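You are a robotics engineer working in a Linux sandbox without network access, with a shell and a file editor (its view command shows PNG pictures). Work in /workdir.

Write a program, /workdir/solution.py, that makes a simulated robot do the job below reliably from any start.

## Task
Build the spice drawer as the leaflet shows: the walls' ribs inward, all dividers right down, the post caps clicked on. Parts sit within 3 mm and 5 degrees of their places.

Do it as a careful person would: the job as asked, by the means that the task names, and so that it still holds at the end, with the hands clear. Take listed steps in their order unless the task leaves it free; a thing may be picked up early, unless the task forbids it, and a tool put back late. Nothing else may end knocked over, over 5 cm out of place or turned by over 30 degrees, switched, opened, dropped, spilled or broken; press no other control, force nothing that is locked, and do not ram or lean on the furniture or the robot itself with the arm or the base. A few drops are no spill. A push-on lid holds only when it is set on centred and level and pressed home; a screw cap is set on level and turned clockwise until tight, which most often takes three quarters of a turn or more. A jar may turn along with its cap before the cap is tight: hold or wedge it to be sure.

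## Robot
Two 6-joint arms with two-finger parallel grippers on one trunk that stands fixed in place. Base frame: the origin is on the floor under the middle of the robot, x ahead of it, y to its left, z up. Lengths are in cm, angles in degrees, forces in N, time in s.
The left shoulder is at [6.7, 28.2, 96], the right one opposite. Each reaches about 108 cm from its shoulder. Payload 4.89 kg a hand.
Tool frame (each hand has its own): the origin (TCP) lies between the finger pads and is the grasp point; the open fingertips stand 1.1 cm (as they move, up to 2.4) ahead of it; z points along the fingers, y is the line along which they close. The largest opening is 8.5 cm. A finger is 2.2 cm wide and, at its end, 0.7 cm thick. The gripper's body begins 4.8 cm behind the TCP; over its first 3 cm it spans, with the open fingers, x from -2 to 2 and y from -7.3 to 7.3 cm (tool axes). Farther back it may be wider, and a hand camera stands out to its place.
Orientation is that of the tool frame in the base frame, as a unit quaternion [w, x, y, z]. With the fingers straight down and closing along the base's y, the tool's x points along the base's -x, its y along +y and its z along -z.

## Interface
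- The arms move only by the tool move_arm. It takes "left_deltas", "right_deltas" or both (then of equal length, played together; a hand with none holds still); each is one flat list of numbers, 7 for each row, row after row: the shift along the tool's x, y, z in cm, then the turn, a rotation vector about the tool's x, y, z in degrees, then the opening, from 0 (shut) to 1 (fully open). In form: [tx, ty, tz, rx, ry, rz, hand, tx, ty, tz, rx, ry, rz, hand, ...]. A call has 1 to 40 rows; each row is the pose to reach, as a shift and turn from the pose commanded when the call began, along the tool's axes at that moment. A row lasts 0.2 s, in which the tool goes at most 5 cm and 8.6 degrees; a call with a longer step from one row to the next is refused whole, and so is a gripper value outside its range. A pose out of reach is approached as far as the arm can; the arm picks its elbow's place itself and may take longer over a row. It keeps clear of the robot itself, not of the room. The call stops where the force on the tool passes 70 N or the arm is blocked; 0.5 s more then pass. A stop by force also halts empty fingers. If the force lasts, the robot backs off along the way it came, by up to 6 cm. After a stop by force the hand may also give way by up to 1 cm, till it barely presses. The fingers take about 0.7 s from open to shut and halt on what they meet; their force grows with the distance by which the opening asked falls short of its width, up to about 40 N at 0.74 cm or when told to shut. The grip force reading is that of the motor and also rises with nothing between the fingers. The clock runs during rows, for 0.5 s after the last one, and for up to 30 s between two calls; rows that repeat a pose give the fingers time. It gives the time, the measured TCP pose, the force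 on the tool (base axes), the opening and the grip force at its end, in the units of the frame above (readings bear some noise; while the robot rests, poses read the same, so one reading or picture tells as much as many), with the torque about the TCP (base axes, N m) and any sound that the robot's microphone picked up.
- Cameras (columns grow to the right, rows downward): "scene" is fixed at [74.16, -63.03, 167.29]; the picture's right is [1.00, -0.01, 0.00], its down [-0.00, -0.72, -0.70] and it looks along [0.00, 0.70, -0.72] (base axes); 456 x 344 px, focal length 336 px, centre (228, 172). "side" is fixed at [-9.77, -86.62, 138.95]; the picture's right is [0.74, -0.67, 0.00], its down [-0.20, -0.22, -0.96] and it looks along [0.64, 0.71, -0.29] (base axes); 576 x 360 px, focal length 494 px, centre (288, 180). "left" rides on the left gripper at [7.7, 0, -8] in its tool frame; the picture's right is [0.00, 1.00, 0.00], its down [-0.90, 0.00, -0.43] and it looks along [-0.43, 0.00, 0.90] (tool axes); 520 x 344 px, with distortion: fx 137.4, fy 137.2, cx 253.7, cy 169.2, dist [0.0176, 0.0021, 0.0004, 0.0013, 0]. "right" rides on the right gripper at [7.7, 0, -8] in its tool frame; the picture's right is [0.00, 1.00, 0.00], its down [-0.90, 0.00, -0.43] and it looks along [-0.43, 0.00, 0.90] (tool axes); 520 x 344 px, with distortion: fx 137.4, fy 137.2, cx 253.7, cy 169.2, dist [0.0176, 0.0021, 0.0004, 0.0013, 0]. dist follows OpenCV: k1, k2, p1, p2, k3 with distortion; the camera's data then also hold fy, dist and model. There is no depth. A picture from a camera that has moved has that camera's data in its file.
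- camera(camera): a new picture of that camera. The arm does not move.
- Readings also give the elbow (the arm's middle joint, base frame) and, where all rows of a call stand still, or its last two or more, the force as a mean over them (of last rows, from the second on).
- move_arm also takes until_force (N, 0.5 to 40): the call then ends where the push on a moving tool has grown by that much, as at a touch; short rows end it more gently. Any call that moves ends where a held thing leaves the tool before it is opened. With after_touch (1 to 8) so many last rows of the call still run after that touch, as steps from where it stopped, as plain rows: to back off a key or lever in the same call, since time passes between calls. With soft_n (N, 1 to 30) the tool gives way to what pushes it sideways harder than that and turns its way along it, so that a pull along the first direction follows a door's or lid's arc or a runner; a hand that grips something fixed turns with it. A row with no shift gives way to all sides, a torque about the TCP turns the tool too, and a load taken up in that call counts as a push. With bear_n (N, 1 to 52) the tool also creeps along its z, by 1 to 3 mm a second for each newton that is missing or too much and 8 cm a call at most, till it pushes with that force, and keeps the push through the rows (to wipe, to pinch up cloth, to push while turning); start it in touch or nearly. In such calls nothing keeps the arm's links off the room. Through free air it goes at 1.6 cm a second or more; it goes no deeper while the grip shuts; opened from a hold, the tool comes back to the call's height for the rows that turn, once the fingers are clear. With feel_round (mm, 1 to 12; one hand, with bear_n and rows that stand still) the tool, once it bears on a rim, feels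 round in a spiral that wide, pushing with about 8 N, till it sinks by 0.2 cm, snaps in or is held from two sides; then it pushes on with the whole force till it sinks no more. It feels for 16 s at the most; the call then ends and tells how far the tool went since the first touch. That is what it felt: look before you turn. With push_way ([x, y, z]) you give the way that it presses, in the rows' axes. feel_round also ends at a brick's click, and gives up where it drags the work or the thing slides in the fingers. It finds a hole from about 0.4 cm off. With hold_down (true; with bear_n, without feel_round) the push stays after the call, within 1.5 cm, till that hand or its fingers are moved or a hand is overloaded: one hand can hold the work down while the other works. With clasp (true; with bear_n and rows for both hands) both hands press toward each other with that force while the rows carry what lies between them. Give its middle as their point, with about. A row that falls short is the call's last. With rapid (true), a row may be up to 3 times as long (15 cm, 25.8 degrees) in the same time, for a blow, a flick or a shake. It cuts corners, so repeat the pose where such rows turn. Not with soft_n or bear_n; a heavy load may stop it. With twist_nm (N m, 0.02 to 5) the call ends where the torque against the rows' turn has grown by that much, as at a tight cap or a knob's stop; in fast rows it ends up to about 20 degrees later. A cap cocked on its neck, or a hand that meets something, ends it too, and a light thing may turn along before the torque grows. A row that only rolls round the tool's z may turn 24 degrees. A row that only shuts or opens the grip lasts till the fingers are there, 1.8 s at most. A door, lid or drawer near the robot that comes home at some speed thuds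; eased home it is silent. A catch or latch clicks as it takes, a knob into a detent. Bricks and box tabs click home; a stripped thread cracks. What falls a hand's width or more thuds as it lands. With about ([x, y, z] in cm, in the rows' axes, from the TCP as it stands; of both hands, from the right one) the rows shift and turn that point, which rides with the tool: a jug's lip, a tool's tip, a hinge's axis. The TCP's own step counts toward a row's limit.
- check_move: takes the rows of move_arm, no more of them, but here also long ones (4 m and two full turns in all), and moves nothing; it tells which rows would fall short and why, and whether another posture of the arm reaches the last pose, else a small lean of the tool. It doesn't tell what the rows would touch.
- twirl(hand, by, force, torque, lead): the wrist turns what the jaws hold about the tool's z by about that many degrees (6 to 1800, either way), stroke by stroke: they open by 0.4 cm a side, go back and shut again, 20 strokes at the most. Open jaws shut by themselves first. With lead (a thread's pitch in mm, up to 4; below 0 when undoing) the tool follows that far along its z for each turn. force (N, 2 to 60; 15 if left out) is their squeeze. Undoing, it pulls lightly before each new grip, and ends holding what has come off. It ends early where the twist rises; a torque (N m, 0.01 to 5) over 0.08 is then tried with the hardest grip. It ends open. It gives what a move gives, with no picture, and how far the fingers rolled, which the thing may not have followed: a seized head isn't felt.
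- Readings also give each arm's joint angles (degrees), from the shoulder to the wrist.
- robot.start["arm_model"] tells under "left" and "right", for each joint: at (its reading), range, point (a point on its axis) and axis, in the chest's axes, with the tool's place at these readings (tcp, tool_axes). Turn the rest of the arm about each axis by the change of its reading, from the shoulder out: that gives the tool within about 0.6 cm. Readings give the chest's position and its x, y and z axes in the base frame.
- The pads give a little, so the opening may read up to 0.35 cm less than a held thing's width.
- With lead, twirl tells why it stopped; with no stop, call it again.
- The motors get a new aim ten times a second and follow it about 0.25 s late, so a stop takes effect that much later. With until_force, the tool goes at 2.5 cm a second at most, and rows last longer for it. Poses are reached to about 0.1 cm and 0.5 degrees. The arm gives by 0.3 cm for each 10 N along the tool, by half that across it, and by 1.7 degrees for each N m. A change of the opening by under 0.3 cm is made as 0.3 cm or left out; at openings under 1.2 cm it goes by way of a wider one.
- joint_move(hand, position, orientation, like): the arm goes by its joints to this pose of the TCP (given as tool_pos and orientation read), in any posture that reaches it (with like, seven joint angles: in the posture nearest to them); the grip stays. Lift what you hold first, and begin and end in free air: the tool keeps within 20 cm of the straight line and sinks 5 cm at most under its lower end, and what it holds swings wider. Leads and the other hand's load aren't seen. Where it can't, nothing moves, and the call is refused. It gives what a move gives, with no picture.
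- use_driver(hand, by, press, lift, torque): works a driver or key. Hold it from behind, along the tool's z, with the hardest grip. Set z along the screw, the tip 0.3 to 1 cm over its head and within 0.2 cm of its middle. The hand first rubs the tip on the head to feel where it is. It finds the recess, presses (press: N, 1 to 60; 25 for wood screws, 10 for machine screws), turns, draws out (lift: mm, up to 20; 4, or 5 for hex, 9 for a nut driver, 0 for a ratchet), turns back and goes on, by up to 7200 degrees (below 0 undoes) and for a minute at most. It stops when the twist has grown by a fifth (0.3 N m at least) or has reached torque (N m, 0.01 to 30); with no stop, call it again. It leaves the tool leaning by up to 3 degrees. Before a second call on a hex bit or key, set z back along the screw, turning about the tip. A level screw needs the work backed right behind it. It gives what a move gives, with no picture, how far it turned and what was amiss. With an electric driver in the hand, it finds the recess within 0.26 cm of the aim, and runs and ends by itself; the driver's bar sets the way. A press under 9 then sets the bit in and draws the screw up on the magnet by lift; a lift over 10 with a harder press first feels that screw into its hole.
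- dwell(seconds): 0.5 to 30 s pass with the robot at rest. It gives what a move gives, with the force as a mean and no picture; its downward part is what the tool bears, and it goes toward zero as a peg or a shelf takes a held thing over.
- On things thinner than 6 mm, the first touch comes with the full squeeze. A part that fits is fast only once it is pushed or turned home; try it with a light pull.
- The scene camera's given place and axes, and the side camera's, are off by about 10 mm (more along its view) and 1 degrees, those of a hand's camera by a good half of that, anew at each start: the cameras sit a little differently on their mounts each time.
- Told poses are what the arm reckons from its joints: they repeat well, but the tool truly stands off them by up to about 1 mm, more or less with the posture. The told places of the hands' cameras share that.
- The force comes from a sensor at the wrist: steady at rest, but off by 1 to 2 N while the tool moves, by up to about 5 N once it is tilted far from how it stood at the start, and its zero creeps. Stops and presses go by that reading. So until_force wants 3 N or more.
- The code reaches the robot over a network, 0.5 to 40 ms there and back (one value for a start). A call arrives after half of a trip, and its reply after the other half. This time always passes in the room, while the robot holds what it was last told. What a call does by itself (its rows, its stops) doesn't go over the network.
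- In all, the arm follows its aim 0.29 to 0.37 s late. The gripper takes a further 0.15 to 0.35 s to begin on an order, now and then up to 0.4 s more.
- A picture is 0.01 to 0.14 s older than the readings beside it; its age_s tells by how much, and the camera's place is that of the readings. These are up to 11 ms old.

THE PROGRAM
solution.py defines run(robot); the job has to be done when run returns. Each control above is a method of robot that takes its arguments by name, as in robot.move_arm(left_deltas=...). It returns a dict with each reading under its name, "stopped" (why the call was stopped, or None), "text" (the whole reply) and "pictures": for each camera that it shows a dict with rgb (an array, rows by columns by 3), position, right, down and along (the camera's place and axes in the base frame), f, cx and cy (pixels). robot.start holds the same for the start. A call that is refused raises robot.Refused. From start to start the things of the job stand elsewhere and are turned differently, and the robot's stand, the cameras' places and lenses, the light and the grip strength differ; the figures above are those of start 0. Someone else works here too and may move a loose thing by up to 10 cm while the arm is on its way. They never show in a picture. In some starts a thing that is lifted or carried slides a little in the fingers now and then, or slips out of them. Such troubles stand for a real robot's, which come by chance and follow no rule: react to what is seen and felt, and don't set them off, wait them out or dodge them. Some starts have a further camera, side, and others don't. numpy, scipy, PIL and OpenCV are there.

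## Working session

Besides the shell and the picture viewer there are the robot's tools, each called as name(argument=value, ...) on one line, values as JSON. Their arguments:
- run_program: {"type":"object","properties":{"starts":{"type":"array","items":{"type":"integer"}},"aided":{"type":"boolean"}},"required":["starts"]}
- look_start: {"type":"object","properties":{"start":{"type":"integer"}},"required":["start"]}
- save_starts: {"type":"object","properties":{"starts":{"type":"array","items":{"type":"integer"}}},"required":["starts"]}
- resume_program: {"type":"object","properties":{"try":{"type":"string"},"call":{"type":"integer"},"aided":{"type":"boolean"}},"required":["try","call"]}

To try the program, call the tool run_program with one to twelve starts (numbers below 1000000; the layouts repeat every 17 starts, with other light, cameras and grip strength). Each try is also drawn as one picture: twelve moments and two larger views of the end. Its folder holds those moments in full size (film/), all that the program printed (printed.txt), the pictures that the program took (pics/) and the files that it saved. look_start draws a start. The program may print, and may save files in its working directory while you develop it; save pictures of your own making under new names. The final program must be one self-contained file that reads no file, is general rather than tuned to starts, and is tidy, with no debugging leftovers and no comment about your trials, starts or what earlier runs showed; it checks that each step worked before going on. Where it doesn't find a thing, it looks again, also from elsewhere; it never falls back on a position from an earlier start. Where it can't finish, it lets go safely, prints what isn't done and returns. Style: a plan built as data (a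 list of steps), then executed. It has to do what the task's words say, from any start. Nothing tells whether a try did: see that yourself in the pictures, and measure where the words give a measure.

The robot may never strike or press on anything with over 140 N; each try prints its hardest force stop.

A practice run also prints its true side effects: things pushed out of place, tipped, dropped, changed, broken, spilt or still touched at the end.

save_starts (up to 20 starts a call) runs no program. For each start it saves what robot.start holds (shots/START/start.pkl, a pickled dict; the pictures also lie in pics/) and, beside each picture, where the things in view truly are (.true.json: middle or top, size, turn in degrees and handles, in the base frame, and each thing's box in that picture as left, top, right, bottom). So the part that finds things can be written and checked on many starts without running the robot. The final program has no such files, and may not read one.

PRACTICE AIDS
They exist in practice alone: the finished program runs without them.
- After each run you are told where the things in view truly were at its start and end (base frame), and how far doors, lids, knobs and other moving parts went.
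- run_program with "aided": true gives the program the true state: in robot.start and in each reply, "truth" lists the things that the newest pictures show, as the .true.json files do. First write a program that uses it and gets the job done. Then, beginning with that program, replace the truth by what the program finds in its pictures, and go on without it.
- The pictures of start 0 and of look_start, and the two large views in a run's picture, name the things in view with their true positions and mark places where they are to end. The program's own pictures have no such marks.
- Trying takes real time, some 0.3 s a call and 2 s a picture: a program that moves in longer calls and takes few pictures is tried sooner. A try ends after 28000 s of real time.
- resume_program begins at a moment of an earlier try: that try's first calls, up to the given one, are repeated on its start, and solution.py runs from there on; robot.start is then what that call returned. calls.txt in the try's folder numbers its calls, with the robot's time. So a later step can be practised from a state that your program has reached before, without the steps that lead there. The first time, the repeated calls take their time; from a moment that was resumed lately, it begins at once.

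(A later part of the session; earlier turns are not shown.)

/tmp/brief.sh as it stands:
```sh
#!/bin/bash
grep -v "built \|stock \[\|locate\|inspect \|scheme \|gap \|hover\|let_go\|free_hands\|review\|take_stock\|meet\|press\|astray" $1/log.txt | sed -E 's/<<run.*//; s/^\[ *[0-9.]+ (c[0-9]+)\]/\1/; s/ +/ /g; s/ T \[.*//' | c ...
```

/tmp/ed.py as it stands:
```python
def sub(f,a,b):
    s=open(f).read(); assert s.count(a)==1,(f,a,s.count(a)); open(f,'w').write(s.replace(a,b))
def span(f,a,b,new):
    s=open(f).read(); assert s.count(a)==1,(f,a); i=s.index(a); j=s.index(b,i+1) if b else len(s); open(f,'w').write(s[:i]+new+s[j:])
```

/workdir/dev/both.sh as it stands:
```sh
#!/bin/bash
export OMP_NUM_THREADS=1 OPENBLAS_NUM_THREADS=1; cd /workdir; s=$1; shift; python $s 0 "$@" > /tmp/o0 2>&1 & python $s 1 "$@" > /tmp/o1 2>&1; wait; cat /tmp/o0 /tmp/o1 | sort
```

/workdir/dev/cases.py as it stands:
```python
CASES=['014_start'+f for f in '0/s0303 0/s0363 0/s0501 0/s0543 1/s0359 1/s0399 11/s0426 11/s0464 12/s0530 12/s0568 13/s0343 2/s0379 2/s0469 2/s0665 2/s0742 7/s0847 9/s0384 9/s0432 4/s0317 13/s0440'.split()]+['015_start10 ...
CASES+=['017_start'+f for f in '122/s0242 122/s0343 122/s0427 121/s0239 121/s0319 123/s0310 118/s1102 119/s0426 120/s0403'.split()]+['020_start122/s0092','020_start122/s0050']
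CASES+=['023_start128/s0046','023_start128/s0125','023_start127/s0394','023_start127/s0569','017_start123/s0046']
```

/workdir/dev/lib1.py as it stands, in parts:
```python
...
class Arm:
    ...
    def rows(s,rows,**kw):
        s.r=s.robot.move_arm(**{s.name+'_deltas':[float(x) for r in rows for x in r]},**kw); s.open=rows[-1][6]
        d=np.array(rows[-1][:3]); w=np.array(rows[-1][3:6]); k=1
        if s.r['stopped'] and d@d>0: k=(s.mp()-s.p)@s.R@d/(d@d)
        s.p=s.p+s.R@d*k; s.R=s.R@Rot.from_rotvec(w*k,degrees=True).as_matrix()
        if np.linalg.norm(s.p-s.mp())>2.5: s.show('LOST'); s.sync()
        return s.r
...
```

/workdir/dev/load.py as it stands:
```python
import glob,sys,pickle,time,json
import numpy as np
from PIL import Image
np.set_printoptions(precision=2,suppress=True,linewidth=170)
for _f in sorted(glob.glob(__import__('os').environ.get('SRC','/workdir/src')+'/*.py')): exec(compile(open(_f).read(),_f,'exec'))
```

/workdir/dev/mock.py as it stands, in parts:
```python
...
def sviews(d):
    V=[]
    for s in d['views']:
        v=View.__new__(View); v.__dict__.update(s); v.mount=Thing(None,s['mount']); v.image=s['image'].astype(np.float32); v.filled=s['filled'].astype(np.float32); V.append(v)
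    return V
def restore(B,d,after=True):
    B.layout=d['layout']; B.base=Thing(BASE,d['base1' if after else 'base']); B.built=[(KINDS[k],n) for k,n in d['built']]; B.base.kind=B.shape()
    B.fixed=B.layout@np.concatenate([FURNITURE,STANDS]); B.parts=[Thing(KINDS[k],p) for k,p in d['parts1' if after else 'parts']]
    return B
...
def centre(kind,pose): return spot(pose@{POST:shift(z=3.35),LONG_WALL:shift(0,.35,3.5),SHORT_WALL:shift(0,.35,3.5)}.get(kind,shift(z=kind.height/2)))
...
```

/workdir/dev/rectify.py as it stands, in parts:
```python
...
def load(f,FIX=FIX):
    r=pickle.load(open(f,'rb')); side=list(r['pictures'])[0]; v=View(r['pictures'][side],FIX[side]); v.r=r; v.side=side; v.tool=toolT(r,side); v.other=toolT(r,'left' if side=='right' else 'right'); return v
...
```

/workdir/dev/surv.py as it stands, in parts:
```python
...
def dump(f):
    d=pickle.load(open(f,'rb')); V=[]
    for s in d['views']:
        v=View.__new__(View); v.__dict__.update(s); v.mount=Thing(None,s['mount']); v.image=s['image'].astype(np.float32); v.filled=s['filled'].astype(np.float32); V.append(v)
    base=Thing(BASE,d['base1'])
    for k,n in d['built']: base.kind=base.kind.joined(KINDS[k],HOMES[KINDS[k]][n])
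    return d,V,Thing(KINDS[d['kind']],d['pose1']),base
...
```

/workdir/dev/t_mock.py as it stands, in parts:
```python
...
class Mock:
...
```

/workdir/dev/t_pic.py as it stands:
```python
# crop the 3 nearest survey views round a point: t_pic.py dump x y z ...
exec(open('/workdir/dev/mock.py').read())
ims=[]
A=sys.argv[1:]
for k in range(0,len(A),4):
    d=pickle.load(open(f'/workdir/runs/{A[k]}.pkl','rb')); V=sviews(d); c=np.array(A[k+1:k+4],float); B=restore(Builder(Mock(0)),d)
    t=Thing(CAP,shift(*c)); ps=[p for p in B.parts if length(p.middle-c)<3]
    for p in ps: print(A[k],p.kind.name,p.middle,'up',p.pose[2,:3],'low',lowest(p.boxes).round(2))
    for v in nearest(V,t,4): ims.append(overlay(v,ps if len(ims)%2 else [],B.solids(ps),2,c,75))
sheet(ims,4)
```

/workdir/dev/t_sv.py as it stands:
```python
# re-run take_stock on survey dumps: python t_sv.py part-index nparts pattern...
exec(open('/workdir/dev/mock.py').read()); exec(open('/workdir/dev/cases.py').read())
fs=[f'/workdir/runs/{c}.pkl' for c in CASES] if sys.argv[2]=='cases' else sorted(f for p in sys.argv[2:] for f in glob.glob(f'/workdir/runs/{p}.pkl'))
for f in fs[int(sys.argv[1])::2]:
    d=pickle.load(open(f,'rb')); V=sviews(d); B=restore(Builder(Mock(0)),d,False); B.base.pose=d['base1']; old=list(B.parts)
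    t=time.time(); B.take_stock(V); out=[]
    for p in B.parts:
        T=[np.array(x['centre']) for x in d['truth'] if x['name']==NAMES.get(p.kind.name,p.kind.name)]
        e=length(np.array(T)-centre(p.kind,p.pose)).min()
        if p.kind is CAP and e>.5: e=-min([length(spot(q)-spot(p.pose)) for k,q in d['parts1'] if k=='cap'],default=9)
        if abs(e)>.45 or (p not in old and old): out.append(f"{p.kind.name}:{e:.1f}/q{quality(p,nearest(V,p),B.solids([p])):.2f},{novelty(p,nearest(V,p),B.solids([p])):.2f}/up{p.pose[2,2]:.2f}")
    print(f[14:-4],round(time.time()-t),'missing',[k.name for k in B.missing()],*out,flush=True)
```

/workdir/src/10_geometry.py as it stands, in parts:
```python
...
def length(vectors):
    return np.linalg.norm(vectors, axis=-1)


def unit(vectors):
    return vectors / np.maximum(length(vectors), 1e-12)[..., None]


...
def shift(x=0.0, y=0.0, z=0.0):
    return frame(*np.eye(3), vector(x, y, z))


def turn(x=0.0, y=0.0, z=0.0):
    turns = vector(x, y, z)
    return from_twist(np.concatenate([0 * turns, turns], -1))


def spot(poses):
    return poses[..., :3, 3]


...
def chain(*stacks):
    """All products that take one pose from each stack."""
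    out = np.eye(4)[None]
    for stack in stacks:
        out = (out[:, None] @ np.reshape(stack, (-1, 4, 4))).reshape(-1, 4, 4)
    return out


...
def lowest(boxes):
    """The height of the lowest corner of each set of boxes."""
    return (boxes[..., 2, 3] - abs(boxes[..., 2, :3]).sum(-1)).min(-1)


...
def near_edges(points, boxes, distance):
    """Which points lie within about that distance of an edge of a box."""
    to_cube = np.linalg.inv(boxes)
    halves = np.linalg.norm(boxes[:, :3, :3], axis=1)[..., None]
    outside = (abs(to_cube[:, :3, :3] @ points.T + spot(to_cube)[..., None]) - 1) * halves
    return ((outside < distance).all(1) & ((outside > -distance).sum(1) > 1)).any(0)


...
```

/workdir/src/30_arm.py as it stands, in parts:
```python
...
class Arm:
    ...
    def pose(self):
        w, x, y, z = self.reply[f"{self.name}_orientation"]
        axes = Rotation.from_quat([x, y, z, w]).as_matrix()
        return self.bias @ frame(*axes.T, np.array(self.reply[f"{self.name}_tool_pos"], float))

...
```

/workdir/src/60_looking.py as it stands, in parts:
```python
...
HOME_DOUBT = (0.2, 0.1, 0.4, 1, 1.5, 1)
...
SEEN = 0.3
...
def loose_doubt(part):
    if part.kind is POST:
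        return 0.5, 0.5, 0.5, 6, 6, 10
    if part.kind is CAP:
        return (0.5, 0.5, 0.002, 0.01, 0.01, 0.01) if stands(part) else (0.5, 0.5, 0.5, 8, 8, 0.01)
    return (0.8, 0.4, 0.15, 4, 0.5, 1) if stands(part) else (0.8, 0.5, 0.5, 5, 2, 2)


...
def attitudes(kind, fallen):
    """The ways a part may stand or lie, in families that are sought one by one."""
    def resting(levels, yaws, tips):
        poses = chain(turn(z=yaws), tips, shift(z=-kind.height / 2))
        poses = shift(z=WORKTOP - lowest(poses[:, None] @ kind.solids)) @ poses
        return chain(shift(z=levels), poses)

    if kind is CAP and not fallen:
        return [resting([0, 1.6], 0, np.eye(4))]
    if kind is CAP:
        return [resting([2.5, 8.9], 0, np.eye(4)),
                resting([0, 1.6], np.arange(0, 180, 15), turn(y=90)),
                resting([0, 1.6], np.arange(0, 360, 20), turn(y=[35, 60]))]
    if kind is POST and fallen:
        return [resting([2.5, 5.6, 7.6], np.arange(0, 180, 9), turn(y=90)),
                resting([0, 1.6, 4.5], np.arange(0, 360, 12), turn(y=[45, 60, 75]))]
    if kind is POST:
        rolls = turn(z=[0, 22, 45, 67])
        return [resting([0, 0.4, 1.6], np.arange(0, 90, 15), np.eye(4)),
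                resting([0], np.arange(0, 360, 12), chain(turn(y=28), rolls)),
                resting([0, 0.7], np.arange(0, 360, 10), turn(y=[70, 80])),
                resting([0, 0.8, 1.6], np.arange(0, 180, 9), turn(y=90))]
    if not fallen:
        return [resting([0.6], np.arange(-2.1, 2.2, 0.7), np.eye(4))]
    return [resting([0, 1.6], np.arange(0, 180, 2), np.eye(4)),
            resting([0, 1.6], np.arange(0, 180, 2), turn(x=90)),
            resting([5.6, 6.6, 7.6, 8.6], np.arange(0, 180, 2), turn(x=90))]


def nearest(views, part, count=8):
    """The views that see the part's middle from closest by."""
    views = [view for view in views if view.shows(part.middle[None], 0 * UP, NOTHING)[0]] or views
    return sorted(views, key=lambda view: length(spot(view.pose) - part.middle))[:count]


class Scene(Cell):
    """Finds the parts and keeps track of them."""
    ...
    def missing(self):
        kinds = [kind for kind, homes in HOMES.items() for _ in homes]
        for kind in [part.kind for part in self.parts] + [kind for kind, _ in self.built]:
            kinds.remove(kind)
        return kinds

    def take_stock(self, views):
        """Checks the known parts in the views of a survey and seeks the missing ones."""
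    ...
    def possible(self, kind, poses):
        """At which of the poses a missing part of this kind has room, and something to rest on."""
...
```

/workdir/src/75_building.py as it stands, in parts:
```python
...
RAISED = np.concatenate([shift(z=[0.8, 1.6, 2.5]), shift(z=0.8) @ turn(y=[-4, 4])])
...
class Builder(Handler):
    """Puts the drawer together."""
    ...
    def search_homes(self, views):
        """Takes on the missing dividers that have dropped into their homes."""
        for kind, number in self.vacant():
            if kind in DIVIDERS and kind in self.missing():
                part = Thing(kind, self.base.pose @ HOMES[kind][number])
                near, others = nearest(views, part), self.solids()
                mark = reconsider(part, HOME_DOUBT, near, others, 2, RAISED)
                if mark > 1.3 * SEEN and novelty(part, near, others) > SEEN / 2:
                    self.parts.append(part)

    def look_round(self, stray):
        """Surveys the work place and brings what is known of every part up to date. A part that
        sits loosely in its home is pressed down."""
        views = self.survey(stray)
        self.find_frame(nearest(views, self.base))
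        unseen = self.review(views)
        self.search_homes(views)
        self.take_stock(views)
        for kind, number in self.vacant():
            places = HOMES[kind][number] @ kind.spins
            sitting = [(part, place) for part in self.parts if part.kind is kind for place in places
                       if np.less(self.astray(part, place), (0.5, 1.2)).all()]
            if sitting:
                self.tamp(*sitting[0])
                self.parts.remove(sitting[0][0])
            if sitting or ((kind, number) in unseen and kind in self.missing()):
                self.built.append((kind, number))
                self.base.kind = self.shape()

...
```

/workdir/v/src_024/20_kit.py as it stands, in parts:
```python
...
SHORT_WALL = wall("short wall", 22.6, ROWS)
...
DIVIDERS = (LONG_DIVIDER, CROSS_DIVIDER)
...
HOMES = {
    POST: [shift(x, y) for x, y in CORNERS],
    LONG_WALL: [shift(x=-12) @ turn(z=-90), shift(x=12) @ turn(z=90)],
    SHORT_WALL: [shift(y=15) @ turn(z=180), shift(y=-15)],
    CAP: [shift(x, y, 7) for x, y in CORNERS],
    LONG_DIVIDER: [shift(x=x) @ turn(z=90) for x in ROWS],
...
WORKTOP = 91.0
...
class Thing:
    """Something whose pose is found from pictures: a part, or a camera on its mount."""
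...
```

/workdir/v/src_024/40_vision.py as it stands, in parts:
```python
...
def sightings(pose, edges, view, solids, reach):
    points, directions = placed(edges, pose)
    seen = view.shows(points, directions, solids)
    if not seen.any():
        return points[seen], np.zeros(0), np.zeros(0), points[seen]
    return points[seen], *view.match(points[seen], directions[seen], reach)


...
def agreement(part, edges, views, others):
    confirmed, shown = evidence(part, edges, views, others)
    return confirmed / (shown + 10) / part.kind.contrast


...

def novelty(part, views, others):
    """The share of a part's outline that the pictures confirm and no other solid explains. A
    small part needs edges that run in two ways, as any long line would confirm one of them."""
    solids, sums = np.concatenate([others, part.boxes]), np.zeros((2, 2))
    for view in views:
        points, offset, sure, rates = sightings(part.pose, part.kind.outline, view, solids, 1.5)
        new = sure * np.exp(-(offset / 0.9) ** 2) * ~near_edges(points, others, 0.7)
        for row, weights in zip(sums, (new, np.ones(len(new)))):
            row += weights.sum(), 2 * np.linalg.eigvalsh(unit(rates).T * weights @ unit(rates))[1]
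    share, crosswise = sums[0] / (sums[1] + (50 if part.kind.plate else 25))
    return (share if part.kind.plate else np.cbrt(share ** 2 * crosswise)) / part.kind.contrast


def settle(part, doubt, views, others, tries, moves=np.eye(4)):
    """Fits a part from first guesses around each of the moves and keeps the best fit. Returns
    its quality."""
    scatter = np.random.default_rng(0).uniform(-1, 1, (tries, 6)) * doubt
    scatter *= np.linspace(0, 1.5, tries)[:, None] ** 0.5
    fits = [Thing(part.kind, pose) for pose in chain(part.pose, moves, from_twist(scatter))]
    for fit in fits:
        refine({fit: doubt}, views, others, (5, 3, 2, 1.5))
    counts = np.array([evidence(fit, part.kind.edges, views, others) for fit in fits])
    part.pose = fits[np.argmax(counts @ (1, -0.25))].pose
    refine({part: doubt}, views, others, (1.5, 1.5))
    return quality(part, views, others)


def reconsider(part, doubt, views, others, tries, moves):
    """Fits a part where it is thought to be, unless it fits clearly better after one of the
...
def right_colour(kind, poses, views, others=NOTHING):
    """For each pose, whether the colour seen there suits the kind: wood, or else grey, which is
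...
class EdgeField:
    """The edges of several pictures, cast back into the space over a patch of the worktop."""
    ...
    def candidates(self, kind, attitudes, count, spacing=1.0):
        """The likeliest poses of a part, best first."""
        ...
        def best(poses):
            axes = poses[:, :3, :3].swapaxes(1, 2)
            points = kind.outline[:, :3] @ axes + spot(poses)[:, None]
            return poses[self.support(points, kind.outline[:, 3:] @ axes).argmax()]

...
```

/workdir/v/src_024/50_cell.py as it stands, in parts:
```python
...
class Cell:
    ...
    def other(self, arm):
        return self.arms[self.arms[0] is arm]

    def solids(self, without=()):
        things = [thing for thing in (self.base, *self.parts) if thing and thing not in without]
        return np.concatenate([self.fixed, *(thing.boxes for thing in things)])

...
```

```bash
cd /workdir; for s in 137 138 139 140 141 142; do echo "== $s"; grep "!!\|STOP\|drag \|hand_over\|put_aside\|SOUND.*thud" runs/026_start$s/log.txt | sed -E 's/^\[ *[0-9.]+ (c[0-9]+)\]/\1/; s/ +/ /g; s/the commanded pose is now the measured one//' | grep -v "slipped out" | uniq | cut -c1-130 | head -22; done
```

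```text
== 137
c58 !! Lost the right hand missed its grip
c166 STOP DROP: the held thing left the tool [[93.57, -22.14, 97.94]]
c282 STOP DROP: the held thing left the tool [[75.24, -35.16, 104.37]]
c357 !! Lost a post is missing
c402 !! Lost a post is missing
c444 !! Lost a post is missing
c659 STOP DROP: the held thing left the tool [[84.07, -37.23, 108.36]]
c710 !! Lost a short wall is not where it was
c752 !! Lost a short wall is missing
c794 !! Lost a short wall is missing
== 138
c81 STOP stopped in row 24 (right hand): the held thing left the tool;  [[75.42, -3.45, 98.14]]
c224 STOP DROP: the held thing left the tool [[83.2, -14.78, 105.2]]
c333 SOUND ['heard: thud']
c333 STOP DROP: the held thing left the tool [[73.36, 25.06, 111.86]]
c334 SOUND ['heard: thud, thud']
c428 !! Lost a long wall is missing
c477 !! Lost a long wall is not where it was
c521 !! Lost a long wall is missing
== 139
c183 STOP DROP: the held thing left the tool [[69.44, -22.41, 99.94]]
c337 SOUND ['heard: thud']
c337 STOP stopped in row 10 (left hand): the held thing left the tool;  [[83.33, 4.07, 108.1]]
c427 STOP DROP: the held thing left the tool [[77.51, -35.61, 110.05]]
c566 STOP DROP: the held thing left the tool [[70.56, 8.72, 99.37]]
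c625 STOP stopped in row 19 (left hand): the held thing left the tool;  [[78.93, 7.94, 105.18]]
c679 hand_over left [12. 15. 7.]
c726 STOP stopped in row 1 (right hand): the held thing left the tool;  [[69.05, -2.01, 98.05]]
c870 STOP DROP: the held thing left the tool [[79.48, 21.72, 107.4]]
c966 STOP DROP: the held thing left the tool [[81.53, 24.54, 100.61]]
c1055 hand_over left [5.8 0. 0. ]
== 140
c59 STOP stopped in row 13 (left hand): the held thing left the tool;  [[71.96, -2.73, 98.03]]
c138 STOP DROP: the held thing left the tool [[64.02, 33.94, 107.27]]
c254 SOUND ['heard: thud']
c254 STOP DROP: the held thing left the tool [[69.81, -25.54, 110.62]]
c370 SOUND ['heard: thud']
c370 STOP DROP: the held thing left the tool [[74.1, 31.83, 113.07]]
c371 SOUND ['heard: thud']
c476 hand_over left [12. 0. 0.]
c525 STOP DROP: the held thing left the tool [[87.2, -32.92, 101.18]]
c619 STOP DROP: the held thing left the tool [[79.6, -15.15, 109.98]]
c664 !! Lost a short wall is missing
c704 !! Lost a short wall is missing
c746 !! Lost a short wall is missing
== 141
c344 SOUND ['heard: thud']
c344 STOP DROP: the held thing left the tool [[77.98, -26.36, 109.26]]
c401 hand_over right [ 0. 15. 0.]
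c566 STOP DROP: the held thing left the tool [[84.17, 28.25, 99.07]]
c723 STOP DROP: the held thing left the tool [[74.29, -5.11, 106.75]]
c781 hand_over right [ 0. -8.76 0. ]
== 142
c102 STOP DROP: the held thing left the tool [[65.4, -21.95, 101.43]]
c453 STOP DROP: the held thing left the tool [[85.65, -22.0, 104.69]]
c765 STOP DROP: the held thing left the tool [[81.37, -35.63, 99.18]]
```

```bash
cd /workdir; for d in runs/01[0-7]_* runs/02[346]_*; do [ -f $d/log.txt ] || continue; grep -A1 "STOP stopped.*left the tool" $d/log.txt | paste - - - 2>/dev/null | sed -E "s#^#$(basename $d) #; s/\[ *[0-9.]+ (c[0-9]+)\]/\1/g; s/ +/ /g; s/STOP stopped in//; s/the held thing left the tool; the commanded pose is now the measured one//; s/c[0-9]+ !! Lost a//; s/slipped.*//"; done | cut -c1-120; ls -d runs/01[0-7]_* runs/02[346]_* | wc -l
```

```text
012_start1 c596  row 8 (right hand): 	 cap 
012_start1 c796  row 7 (right hand): 	 cross divider 
012_start12 c77  row 17 (left hand): 	 cap 
012_start12 c659  row 6 (right hand): 	 cross divider 
012_start2 c416  row 25 (left hand): 	 cap 
012_start2 c541  row 8 (left hand): 	 cap 
012_start7 c213  row 6 (left hand): 	 long wall 
012_start7 c369  row 4 (right hand): 	 short wall 
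012_start9 c207  row 5 (left hand): 	 post 
012_start9 c373  row 3 (right hand): 	c373 !! Trouble the right arm was held up	
015_start108 c164  row 22 (right hand):  [[88.78, -21.57, 101.39]]	 post 
015_start108 c716  row 10 (left hand):  [[77.63, 15.87, 113.01]]	 long divider 
015_start110 c327  row 6 (right hand):  [[86.39, -32.74, 110.53]]	 short wall 
015_start111 c483  row 5 (right hand):  [[68.93, -35.22, 96.24]]	 cap 
016_start113 c193  row 9 (right hand):  [[79.84, -23.37, 106.8]]	 post 
017_start119 c201  row 11 (right hand):  [[75.25, -11.87, 106.32]]	 post 
023_start127 c348  row 5 (right hand):  [[81.9, -33.03, 108.47]]	 short wall 
023_start127 c523  row 16 (right hand):  [[73.44, -31.5, 105.81]]	 cap 
024_start131 c261  row 5 (left hand):  [[85.18, 49.04, 109.78]]	 long wall 
024_start134 c388  row 8 (left hand):  [[63.31, 14.26, 109.77]]	 long wall 
026_start138 c81  row 24 (right hand):  [[75.42, -3.45, 98.14]]	 cap 
026_start139 c337  row 10 (left hand):  [[83.33, 4.07, 108.1]]	 long wall 
026_start139 c625  row 19 (left hand):  [[78.93, 7.94, 105.18]]	 cap 
026_start139 c726  row 1 (right hand):  [[69.05, -2.01, 98.05]]	 cap 
026_start140 c59  row 13 (left hand):  [[71.96, -2.73, 98.03]]	 cap 
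77
```

```bash
cd /workdir; export OMP_NUM_THREADS=1 OPENBLAS_NUM_THREADS=1; python - <<'E'
import pickle
for s in '026_start140/s0664','026_start137/s0357':
  d=pickle.load(open(f'/workdir/runs/{s}.pkl','rb')); print(d['layout'][:3,3],[t for t in d['truth'] if (t['name']=='short wall' and '140' in s) or ('137' in s and 'corner' in t['name'])])
E
python dev/t_pic.py 026_start140/s0664 82.2 -16.0 94.2
```

```text
[77.29523379  2.89468615 92.62644592] [{'name': 'short wall', 'centre': [71.4, -11.5, 96.1], 'size': [22.6, 1.5, 7.0], 'yaw': 0.0, 'tilt': 0, 'foot_top_z': [92.6, 99.5]}, {'name': 'short wall', 'centre': [82.2, -16.0, 94.2], 'size': [22.6, 1.5, 7.0], 'yaw': 180.0, 'tilt': 142, 'foot_top_z': [91.0, 97.4]}]Traceback (most recent call last):
  File "<stdin>", line 3, in <module>
FileNotFoundError: [Errno 2] No such file or directory: '/workdir/runs/026_start137/s0357.pkl'
```

View /workdir/v/a.png

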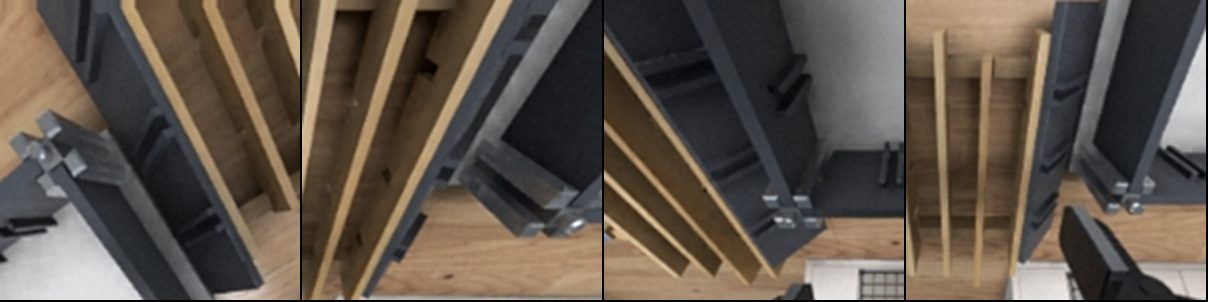

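```bash
cd /workdir; export OMP_NUM_THREADS=1 OPENBLAS_NUM_THREADS=1; cat > dev/t_tmp.py <<'E'
exec(open('/workdir/dev/mock.py').read())
for name in sys.argv[1:]:
    d=pickle.load(open(f'/workdir/runs/{name}.pkl','rb')); V=sviews(d); B=restore(Builder(Mock(0)),d,True); kind=SHORT_WALL
    c=np.array([82.2,-16,94.2]); best=None
    for yaw in (0,180):
      for tilt in (142,-142):
        R=turn(z=yaw)@turn(x=tilt); p=Thing(kind,shift(*(c-centre(kind,R)))@R); near=nearest(V,p); o=B.solids()
        q=settle(p,loose_doubt(p),near,o,3)
        if best is None or q>best[0]: best=q,p,near
    q,p,near=best
    print(name,centre(kind,p.pose),p.pose[:3,2],f'q {q:.2f} nov {novelty(p,near,o):.2f} ag {agreement(p,kind.edges,near,o):.2f}',B.possible(kind,p.pose[None]),right_colour(kind,p.pose[None],V),right_colour(kind,p.pose[None],near,o))
    middle=spot(B.layout)[:2]; field=EdgeField(V, middle - (26, 58), middle + (24, 52), known=B.solids()[len(B.fixed):])
    poses = chain(turn(z=np.arange(0,360,3)), turn(x=[20,38,55,72]), shift(z=-kind.height / 2)); poses = shift(z=WORKTOP - lowest(poses[:, None] @ kind.solids)) @ poses
    t=time.time(); C=field.candidates(kind,poses,400); C=C[right_colour(kind,C,V)]; C=C[B.possible(kind,C)]
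    e=np.array([length(centre(kind,x)-c) for x in C]); print(round(time.time()-t),len(C),[(int(j),e[j].round(1),C[j][:3,2].round(1)) for j in np.nonzero(e<4)[0][:4]])
E
python dev/t_tmp.py 026_start140/s0664 026_start140/s0746 > /tmp/a0 & python dev/t_tmp.py 026_start140/s0704 > /tmp/a1; wait; cat /tmp/a0 /tmp/a1; ls runs/026_start137/s*
```

```text
026_start140/s0664 [ 82.2  -16.37  94.08] [ 0.    0.66 -0.75] q 0.54 nov 0.20 ag 0.54 [ True] [ True] [ True]
12 17 [(0, np.float64(0.2), array([ 0. , -0.6,  0.8])), (2, np.float64(3.4), array([ 0. , -0.6,  0.8])), (3, np.float64(1.9), array([ 0. , -0.6,  0.8])), (4, np.float64(1.8), array([ 0. , -0.6,  0.8]))]
026_start140/s0746 [ 82.21 -16.04  94.24] [ 0.    0.61 -0.79] q 0.52 nov 0.23 ag 0.45 [ True] [ True] [ True]
13 14 [(0, np.float64(0.1), array([ 0. , -0.6,  0.8])), (5, np.float64(1.9), array([ 0. , -0.6,  0.8])), (8, np.float64(3.6), array([ 0. , -0.6,  0.8]))]
026_start140/s0704 [ 82.21 -16.03  94.21] [ 0.    0.61 -0.8 ] q 0.57 nov 0.29 ag 0.46 [ True] [ True] [ True]
11 16 [(0, np.float64(0.1), array([ 0. , -0.6,  0.8])), (2, np.float64(2.4), array([-0. , -0.3,  0.9]))]
runs/026_start137/s0046.pkl
runs/026_start137/s0103.pkl
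runs/026_start137/s0214.pkl
runs/026_start137/s0329.pkl
runs/026_start137/s0402.pkl
runs/026_start137/s0444.pkl
runs/026_start137/s0486.pkl
runs/026_start137/s0706.pkl
runs/026_start137/s0752.pkl
runs/026_start137/s0794.pkl
runs/026_start137/solution.py
```

```bash
cd /workdir; export OMP_NUM_THREADS=1 OPENBLAS_NUM_THREADS=1; cat > /tmp/e1.py <<'E'
exec(open('/tmp/ed.py').read())
sub('src/60_looking.py','''            resting([5.6, 6.6, 7.6, 8.6], np.arange(0, 180, 2), turn(x=90))]
''','''            resting([5.6, 6.6, 7.6, 8.6], np.arange(0, 180, 2), turn(x=90)),
            resting([0.3], np.arange(0, 360, 3), turn(x=[20, 38, 55, 72]))]
''')
E
python /tmp/e1.py; cat > dev/t_pl.py <<'E'
# features of plate guesses in the pool when nothing is accepted: python t_pl.py index
exec(open('/workdir/dev/mock.py').read()); exec(open('/workdir/dev/cases.py').read())
fs=[f'/workdir/runs/{c}.pkl' for c in CASES]+sorted(glob.glob('/workdir/runs/02[46]_*/s*.pkl')); rows=[]
def feats(part,views,others):
    solids=np.concatenate([others,part.boxes]); out=[]
    for edges in (part.kind.outline,part.kind.edges):
        a=np.zeros(6)
        for view in views:
            points,offset,sure,rates=sightings(part.pose,edges,view,solids,1.5)
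            c=sure*np.exp(-(offset/0.9)**2); far=~near_edges(points,others,0.7); u=unit(rates)
            a+=(c*far).sum(),far.sum(),c.sum(),len(c),2*np.linalg.eigvalsh(u.T*(c*far)@u)[1],2*np.linalg.eigvalsh(u.T*far@u)[1]
        out+=list(a)
    return out
for f in fs[int(sys.argv[1])::2]:
    d=pickle.load(open(f,'rb'))
    if not d['parts'] or not d['truth']: continue
    B=restore(Builder(Mock(0)),d,False); B.base.pose=d['base1']
    if not any(k.plate for k in B.missing()): continue
    V=sviews(d); pool={}
    def rank(s,part,views,bar):
        if bar==SEEN and right_colour(part.kind,part.pose[None],views,s.solids())[0]:
            T=[np.array(x['centre']) for x in d['truth'] if x['name']==part.kind.name]
            rows.append((f[14:-4],part.kind.name,length(np.array(T)-centre(part.kind,part.pose)).min(),feats(part,views,s.solids()),centre(part.kind,part.pose)-spot(s.layout)))
        return 0
    Scene.rank=rank; _d=Scene.__dict__.get('_d') or Scene.detect; Scene._d=_d
    Scene.detect=lambda s,f,k: _d(s,f,k) if k[0].plate else None
    B.take_stock(V); pickle.dump(rows,open(f'/workdir/v/pl{sys.argv[1]}.pkl','wb'))
E
time dev/both.sh dev/t_pl.py
```

```text
Still running in the background as job /tmp/bash_jobs.1000/f96f7354b961 (pid 10532).
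```

```bash
cd /workdir; cat /tmp/bash_jobs.1000/f96f7354b961/stdout | tail -5; cat > dev/t_pl2.py <<'E'
import pickle,numpy as np,collections
rows=pickle.load(open('v/pl0.pkl','rb'))+pickle.load(open('v/pl1.pkl','rb'))
by=collections.defaultdict(list)
for r in rows: by[r[0]].append(r)
M={'cur':lambda a:a[0]/(a[3]+50),
 'far':lambda a:a[0]/(a[1]+50),
 'edges':lambda a:a[6]/(a[9]+50),
 'edgesfar':lambda a:a[6]/(a[7]+50),
 'cross':lambda a:np.cbrt((a[0]/(a[3]+50))**2*a[4]/(a[5]+50)),
 'farcross':lambda a:np.cbrt((a[0]/(a[1]+50))**2*a[4]/(a[5]+50)),
 'farcrossE':lambda a:np.cbrt((a[0]/(a[1]+50))**2*a[10]/(a[11]+50)),
 'sq farcrossE':lambda a:np.sqrt((a[0]/(a[1]+50))*a[10]/(a[11]+50)),
 'edgesfarcross':lambda a:np.cbrt((a[6]/(a[7]+50))**2*a[10]/(a[11]+50)),
 'cur*ag':lambda a:np.sqrt(a[0]/(a[3]+50)*a[8]/(a[9]+10)),
 'far*ag':lambda a:np.sqrt(a[0]/(a[1]+50)*a[8]/(a[9]+10)),
 'far*ag*cr':lambda a:np.cbrt(a[0]/(a[1]+50)*a[8]/(a[9]+10)*a[10]/(a[11]+50)),
}
print(len(by),'dumps; without a true guess:',[k for k,v in by.items() if min(r[2] for r in v)>0.7])
for n,m in M.items():
    T=[];F=[]
    for k,v in by.items():
        t=[m(r[3]) for r in v if r[2]<0.7]; f=[m(r[3]) for r in v if r[2]>8]
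        T.append(max(t,default=np.nan)); F.append(max(f,default=0))
    T,F=np.array(T),np.array(F)
    print(f'{n:14s} true low',np.sort(T)[:8].round(2),'false high',np.sort(F)[::-1][:8].round(2),'inversions',(F>T).sum())
E
python dev/t_pl2.py
```

```text
67 dumps; without a true guess: ['014_start4/s0317', '024_start131/s0686', '024_start136/s0861', '024_start136/s1181', '026_start137/s0752', '026_start138/s0473', '014_start12/s0568', '014_start13/s0440', '024_start131/s0726', '026_start137/s0794', '026_start138/s0379', '026_start138/s0521']
cur            true low [0.23 0.27 0.28 0.29 0.3  0.38 0.38 0.4 ] false high [0.49 0.48 0.46 0.46 0.45 0.45 0.44 0.43] inversions 7
far            true low [0.27 0.4  0.44 0.44 0.45 0.45 0.46 0.46] false high [0.49 0.48 0.46 0.46 0.45 0.45 0.45 0.44] inversions 2
edges          true low [0.3  0.32 0.38 0.38 0.38 0.38 0.39 0.39] false high [0.55 0.53 0.52 0.51 0.5  0.5  0.49 0.49] inversions 9
edgesfar       true low [0.32 0.32 0.39 0.41 0.41 0.43 0.44 0.44] false high [0.56 0.54 0.53 0.53 0.52 0.51 0.5  0.5 ] inversions 6
cross          true low [0.22 0.29 0.31 0.32 0.33 0.36 0.38 0.38] false high [0.31 0.3  0.29 0.26 0.25 0.24 0.24 0.24] inversions 0
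farcross       true low [0.3  0.36 0.39 0.39 0.41 0.42 0.42 0.43] false high [0.31 0.31 0.29 0.26 0.26 0.25 0.25 0.25] inversions 0
farcrossE      true low [0.25 0.37 0.37 0.38 0.39 0.41 0.41 0.42] false high [0.36 0.36 0.31 0.3  0.3  0.28 0.27 0.26] inversions 0
sq farcrossE   true low [0.24 0.33 0.35 0.36 0.37 0.38 0.39 0.39] false high [0.36 0.35 0.32 0.29 0.29 0.27 0.25 0.24] inversions 0
edgesfarcross  true low [0.27 0.29 0.36 0.36 0.39 0.4  0.4  0.4 ] false high [0.37 0.35 0.34 0.3  0.28 0.28 0.28 0.26] inversions 0
cur*ag         true low [0.29 0.32 0.37 0.37 0.39 0.4  0.4  0.43] false high [0.52 0.52 0.5  0.5  0.5  0.5  0.48 0.48] inversions 3
far*ag         true low [0.3  0.39 0.43 0.44 0.44 0.44 0.44 0.46] false high [0.52 0.52 0.51 0.51 0.5  0.5  0.5  0.48] inversions 1
far*ag*cr      true low [0.26 0.33 0.38 0.38 0.39 0.41 0.41 0.41] false high [0.38 0.35 0.34 0.3  0.3  0.29 0.28 0.27] inversions 0
```

```bash
cd /workdir; export OMP_NUM_THREADS=1 OPENBLAS_NUM_THREADS=1; python - <<'E'
s=open('dev/t_pl2.py').read()
i=s.index("M={"); j=s.index("print(len(by)")
s=s[:i]+"""M={f'farcross{c}':(lambda a,c=c:np.cbrt((a[0]/(a[1]+c))**2*a[4]/(a[5]+c))) for c in (50,35,25)}
M['cross25']=lambda a:np.cbrt((a[0]/(a[3]+25))**2*a[4]/(a[5]+25))
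"""+s[s.index("for n,m in"):]+"""
m=M['farcross25']
for k,v in by.items():
    t=max([m(r[3]) for r in v if r[2]<0.7],default=1); f=max(v,key=lambda r:m(r[3])*(r[2]>8))
    if t<.42 or m(f[3])>.3: print(k,round(t,2),round(m(f[3]),2),f[1],round(f[2],1),f[4].round(0))
"""
exec(s)
E
cat > dev/t_tmp.py <<'E'
exec(open('/workdir/dev/mock.py').read())
def nov(part,views,others):
    solids=np.concatenate([others,part.boxes]); a=np.zeros(5)
    for view in views:
        points,offset,sure,rates=sightings(part.pose,part.kind.outline,view,solids,1.5)
        c=sure*np.exp(-(offset/0.9)**2); far=~near_edges(points,others,0.7); u=unit(rates)
        a+=(c*far).sum(),far.sum(),2*np.linalg.eigvalsh(u.T*(c*far)@u)[1],2*np.linalg.eigvalsh(u.T*far@u)[1],len(c)
    return a[0]/(a[4]+50),np.cbrt((a[0]/(a[1]+25))**2*a[2]/(a[3]+25))
R=[]
for f in sorted(glob.glob('/workdir/runs/02[346]_*/s004*.pkl'))[int(sys.argv[1])::2]:
    d=pickle.load(open(f,'rb')); V=sviews(d); B=restore(Builder(Mock(0)),d,True)
    r=np.array([nov(p,nearest(V,p),B.solids([p])) for p in B.parts if p.kind.plate]); print(f[14:-4],np.sort(r,0)[[0,1,5]].T.ravel())
E
dev/both.sh dev/t_tmp.py
```

```text
farcross50     true low [0.3  0.36 0.39 0.39 0.41 0.42 0.42 0.43] false high [0.31 0.31 0.29 0.26 0.26 0.25 0.25 0.25] inversions 0
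farcross35     true low [0.31 0.4  0.41 0.41 0.44 0.44 0.45 0.46] false high [0.33 0.32 0.31 0.27 0.27 0.27 0.27 0.27] inversions 0
farcross25     true low [0.32 0.42 0.43 0.44 0.46 0.46 0.47 0.47] false high [0.34 0.33 0.32 0.28 0.28 0.28 0.28 0.28] inversions 0
cross25        true low [0.26 0.32 0.35 0.35 0.37 0.41 0.41 0.42] false high [0.34 0.32 0.32 0.28 0.28 0.27 0.27 0.26] inversions 0
014_start13/s0343 0.59 0.32 long wall 11.7 [-13.  39.  -1.]
024_start134/s0361 0.32 0.19 long wall 35.8 [-19. -36.   2.]
024_start134/s0532 0.63 0.33 long wall 12.2 [ 8.  1. -0.]
026_start141/s0615 0.61 0.34 long divider 12.0 [19. 25.  1.]
023_start127/s0046 [0.59 0.59 0.63 0.48 0.56 0.65]
023_start128/s0046 [0.46 0.51 0.53 0.44 0.46 0.54]
023_start129/s0046 [0.55 0.56 0.6  0.51 0.52 0.59]
023_start130/s0046 [0.51 0.53 0.6  0.51 0.52 0.63]
024_start131/s0044 [0.56 0.57 0.6  0.47 0.55 0.6 ]
024_start132/s0046 [0.52 0.55 0.61 0.46 0.52 0.64]
024_start133/s0046 [0.55 0.56 0.59 0.52 0.55 0.6 ]
024_start134/s0046 [0.56 0.57 0.61 0.53 0.55 0.6 ]
024_start135/s0046 [0.58 0.59 0.64 0.51 0.55 0.64]
024_start136/s0046 [0.54 0.55 0.58 0.5  0.53 0.59]
026_start137/s0046 [0.41 0.43 0.5  0.39 0.41 0.49]
026_start138/s0046 [0.52 0.57 0.6  0.52 0.55 0.58]
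026_start139/s0046 [0.47 0.54 0.57 0.45 0.52 0.6 ]
026_start140/s0046 [0.54 0.54 0.58 0.53 0.54 0.57]
026_start141/s0046 [0.49 0.54 0.57 0.51 0.51 0.58]
026_start142/s0046 [0.56 0.57 0.63 0.56 0.57 0.62]
```

```bash
cd /workdir; cat > /tmp/e1.py <<'E'
exec(open('/tmp/ed.py').read())
span('src/40_vision.py','def novelty(','def settle(','''def novelty(part, views, others):
    """The share of a part's outline that the pictures confirm and no other solid explains. It
    takes edges that face two ways, as any long line would confirm one of them."""
    solids, sums = np.concatenate([others, part.boxes]), np.zeros((2, 2))
    for view in views:
        points, offset, sure, rates = sightings(part.pose, part.kind.outline, view, solids, 1.5)
        own = ~near_edges(points, others, 0.7)
        new, counted = own * sure * np.exp(-(offset / 0.9) ** 2), own | (not part.kind.plate)
        for row, weights in zip(sums, (new, counted)):
            row += weights.sum(), 2 * np.linalg.eigvalsh(unit(rates).T * weights @ unit(rates))[1]
    share, crosswise = sums[0] / (sums[1] + 25)
    return np.cbrt(share ** 2 * crosswise) / part.kind.contrast


''')
E
python /tmp/e1.py; dev/both.sh dev/t_home.py '024_start136/s[01][1289]*' '024_start134/s[01][149]*' | cut -c1-200; (dev/both.sh dev/t_sv.py '014_start1/s0359' '014_start0/s0303' '014_start0/s0363' '014_start11/s0426' '014_start12/s05*' '014_start13/s0343' '014_start2/s0469' '014_start7/s0847' '014_start9/s0384' '017_start119/s0426' '017_start123/s0310' '024_start131/s03*' '024_start131/s05*' '024_start134/s0361' '024_start134/s0532' '026_start140/s0[67]*' '026_start137/s07*' '026_start138/s04*' '026_start141/s0615' > /tmp/cases.txt; dev/both.sh dev/t_sv.py '026_*/s004*' '023_*/s0046' '024_*/s004*' '016_*/s004*' > /tmp/init.txt)
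```

```text
024_start134/s0149 post0: q0.17 n0.13 e28.0 post1: q0.15 n0.15 e12.9 post2: q0.23 n0.15 e6.3 post3: q0.16 n0.10 e11.8
024_start134/s0431 long wall0: q0.51 n0.00 e0.1 long wall1: q0.23 n0.08 e17.2 | POS post0: q0.66 n0.58
024_start134/s0912 long divider0: q0.13 n0.02 e5.5 long divider1: q0.11 n0.02 e6.7 long divider2: q0.13 n0.02 e9.4 | POS cap3: q0.49 n0.22
024_start134/s1115 cross divider1: q0.19 n0.05 e6.3 cross divider2: q0.21 n0.06 e6.3 cross divider3: q0.16 n0.01 e11.6 | POS cross divider0: q0.70 n0.20
024_start136/s0113 cap0: q0.15 n0.09 e38.1 cap1: q0.13 n0.10 e63.8 cap2: q0.08 n0.06 e30.8 cap3: q0.09 n0.07 e59.6
024_start136/s0861 cross divider0: q0.19 n0.10 e11.9 cross divider1: q0.18 n0.01 e5.6 cross divider2: q0.19 n0.03 e17.6 cross divider3: q0.69 n0.19 e0.1 | POS long divider2: q0.69 n0.10
024_start136/s0952 cross divider0: q0.17 n0.01 e4.1 cross divider2: q0.19 n0.06 e7.1 cross divider3: q0.69 n0.20 e0.1 | POS cross divider1: q0.68 n0.16
024_start136/s1181 cross divider2: q0.20 n0.05 e6.3 cross divider3: q0.51 n0.00 e0.2 | POS cross divider0: q0.73 n0.20
024_start136/s1258 cross divider3: q0.71 n0.20 e0.1 | POS cross divider2: q0.70 n0.19
Still running in the background as job /tmp/bash_jobs.1000/f121a71473a5 (pid 11076).
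```

```bash
cd /workdir; cat > /tmp/e1.py <<'E'
exec(open('/tmp/ed.py').read())
span('src/75_building.py','            if kind in DIVIDERS and kind in self.missing():','    def look_round(','''            part = Thing(kind, self.base.pose @ HOMES[kind][number])
            known = any(length(other.middle - part.middle) < 2 for other in self.parts)
            if kind in DIVIDERS and kind in self.missing() and not known:
                near, others = nearest(views, part), self.solids()
                if reconsider(part, HOME_DOUBT, near, others, 2, RAISED) > 1.3 * SEEN:
                    self.parts.append(part)

''')
E
python /tmp/e1.py; cut -c1-200 /tmp/cases.txt
```

```text
014_start0/s0303 31 missing [] long wall:0.2/q0.66,0.62/up0.03
014_start0/s0363 35 missing [] long wall:0.2/q0.55,0.55/up0.00 cap:-0.0/q0.64,0.61/up1.00 cap:-0.0/q0.61,0.43/up1.00
014_start1/s0359 33 missing [] long wall:0.0/q0.56,0.49/up0.87
014_start11/s0426 27 missing [] short wall:0.1/q0.62,0.58/up0.90
014_start12/s0530 37 missing [] short wall:0.1/q0.56,0.46/up0.01
014_start12/s0568 40 missing ['short wall']
014_start13/s0343 35 missing [] long wall:0.2/q0.64,0.60/up0.02 cap:0.1/q0.64,0.47/up1.00
014_start2/s0469 29 missing [] short wall:0.1/q0.58,0.56/up-0.62
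014_start7/s0847 30 missing [] short wall:0.0/q0.56,0.55/up-0.16
014_start9/s0384 35 missing [] long wall:0.1/q0.64,0.63/up0.64 cap:-0.0/q0.68,0.65/up1.00
017_start119/s0426 31 missing [] long wall:0.1/q0.58,0.54/up-0.00
017_start123/s0310 30 missing [] long wall:0.2/q0.60,0.60/up-0.29 cap:-11.6/q0.51,0.35/up1.00
024_start131/s0306 40 missing [] cross divider:0.6/q0.61,0.45/up0.99 long wall:0.2/q0.51,0.57/up0.85 long wall:0.1/q0.49,0.51/up0.99
024_start131/s0348 43 missing [] long wall:0.2/q0.48,0.52/up0.85 long wall:0.1/q0.52,0.59/up0.99
024_start131/s0525 46 missing [] short wall:0.1/q0.60,0.60/up0.00 cross divider:0.1/q0.53,0.40/up1.00
024_start131/s0571 34 missing [] cross divider:6.3/q0.42,0.13/up0.85 short wall:0.1/q0.61,0.50/up-0.01
024_start134/s0361 85 missing ['post'] long wall:0.1/q0.51,0.54/up0.95
024_start134/s0532 32 missing [] long wall:0.0/q0.68,0.63/up0.00
026_start137/s0706 50 missing ['short wall'] cross divider:0.2/q0.51,0.44/up1.00
026_start137/s0752 38 missing ['short wall']
026_start137/s0794 36 missing ['short wall']
026_start138/s0473 38 missing [] long wall:1.1/q0.37,0.25/up1.00
026_start140/s0664 36 missing ['cap'] short wall:0.0/q0.53,0.51/up-0.79
026_start140/s0704 35 missing ['cap'] cross divider:0.5/q0.59,0.46/up0.99 short wall:0.0/q0.57,0.55/up-0.79
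026_start140/s0746 36 missing ['cap'] cross divider:0.6/q0.59,0.44/up0.98 short wall:0.1/q0.53,0.44/up-0.79
026_start141/s0615 5 missing [] long divider:0.2/q0.69,0.62/up1.00
```

```bash
cut -c1-200 /tmp/init.txt; cd /workdir;  /tmp/brief.sh runs/026_start137 | sed -n '1,14p'; /tmp/brief.sh runs/026_start137 | grep -A12 "^c282" | head -40;  grep "c329\]\|c402\]\|c444\]\|c486\]" runs/026_start137/log.txt | grep "stock \[" | cut -c1-150
```

```text
016_start112/s0046 44 missing []
016_start113/s0046 42 missing []
016_start114/s0044 104 missing [] cross divider:0.5/q0.54,0.35/up1.00
016_start115/s0046 65 missing []
016_start116/s0046 62 missing []
016_start117/s0046 51 missing []
023_start127/s0046 89 missing []
023_start128/s0046 102 missing []
023_start129/s0046 51 missing []
023_start130/s0046 55 missing []
024_start131/s0044 77 missing [] cross divider:0.5/q0.65,0.47/up0.99
024_start132/s0046 100 missing []
024_start133/s0046 67 missing []
024_start134/s0046 55 missing []
024_start135/s0046 97 missing []
024_start136/s0046 69 missing []
026_start137/s0046 151 missing []
026_start138/s0046 57 missing []
026_start139/s0046 86 missing []
026_start140/s0046 88 missing []
026_start141/s0046 38 missing []
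026_start142/s0046 56 missing []
c0 get_bearings
c46 stage_caps
c46 -> right set 0 x-0.7 z1.0 t42 rest None
c50 inspected [19.2 5.4 -1.6 -0. 0. 0. ] up [-0. 0. 1.]
c50 -> right set 0 x-0.7 z1.0 t42 rest None
c50 take right cap@[101.47 -1.69 91. ] G 15 [v,v]
c58 !! Lost the right hand missed its grip
c58 recover
c103 stage_caps
c103 -> right set 0 x0.5 z0.9 t-30 rest None
c107 inspected [18.7 -8.8 -1.6 0. 0. 0. ] up [-0. 0. 1.]
c107 -> right set 0 x0.6 z0.9 t-36 rest None
c107 take right cap@[101.01 -15.87 91. ] G 2 [v,v]
c114 leave right [-5. -5. 0.]
c282 STOP DROP: the held thing left the tool [[75.24, -35.16, 104.37]]
c282 !! Lost a post slipped out of the right hand
c282 recover
c329 install post [0,1,2,3]
c329 -> right set 0 x0.3 z5.7 t-75 rest None
c333 inspected [-14. -35.6 -0.2 124.3 -5.1 124.6] up [1. 0.01 0. ]
c333 -> right set 0 x0.3 z5.7 t-75 rest None
c333 take right post@[ 68.33 -42.7 92.41] G 109 [v,v]
c340 insert right [-12. -15. 0.]
c346 measure 3 part [ 0.13 0.09 -0.18 0.55 -0.47 0.74] base [-0.02 -0.02 0. ] q 0.62 0.61 rel [-12.12 -15.07 2.3 ]
c348 lower 2.0 pitch [0.18] -> None
c357 measure 3 part [ 0.01 -0.07 -0.2 0.23 -0.24 0.67] base [-0. 0.06 0.02] q 0.63 0.59 rel [-12.01 -14.99 -0.19]
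c357 !! Lost a post is missing
c357 recover
c402 install post [0,1,2,3]
[ 664.6 c329]   stock ['post'] [('post', [-14.1, -35.6, -0.2, 124.4, -5.8, 124.5]), ('cap', [-9.9, -39.8, -1.6, -0.0, 0.0, 0.0]), ('cap', [-5.0, 5.0, 
[ 827.9 c402]   stock ['post'] [('cap', [-10.0, -39.8, -1.6, -0.0, 0.0, 0.0]), ('cap', [-5.0, 5.0, 0.0, 0.0, 0.0, 90.0]), ('cap', [-5.0, -5.1, 0.0, -0
[ 919.4 c444]   stock ['post'] [('cap', [-9.9, -39.8, -1.6, -0.0, 0.0, 0.0]), ('cap', [-5.0, 5.0, 0.0, 0.0, 0.0, 90.0]), ('cap', [-5.0, -5.1, 0.0, -0.
[1013.8 c486]   stock [] [('post', [12.0, -15.0, -0.1, -0.6, 0.2, 91.5]), ('cap', [-9.9, -39.8, -1.6, -0.0, 0.0, 0.0]), ('cap', [-5.0, 5.0, 0.0, 0.0, 
```

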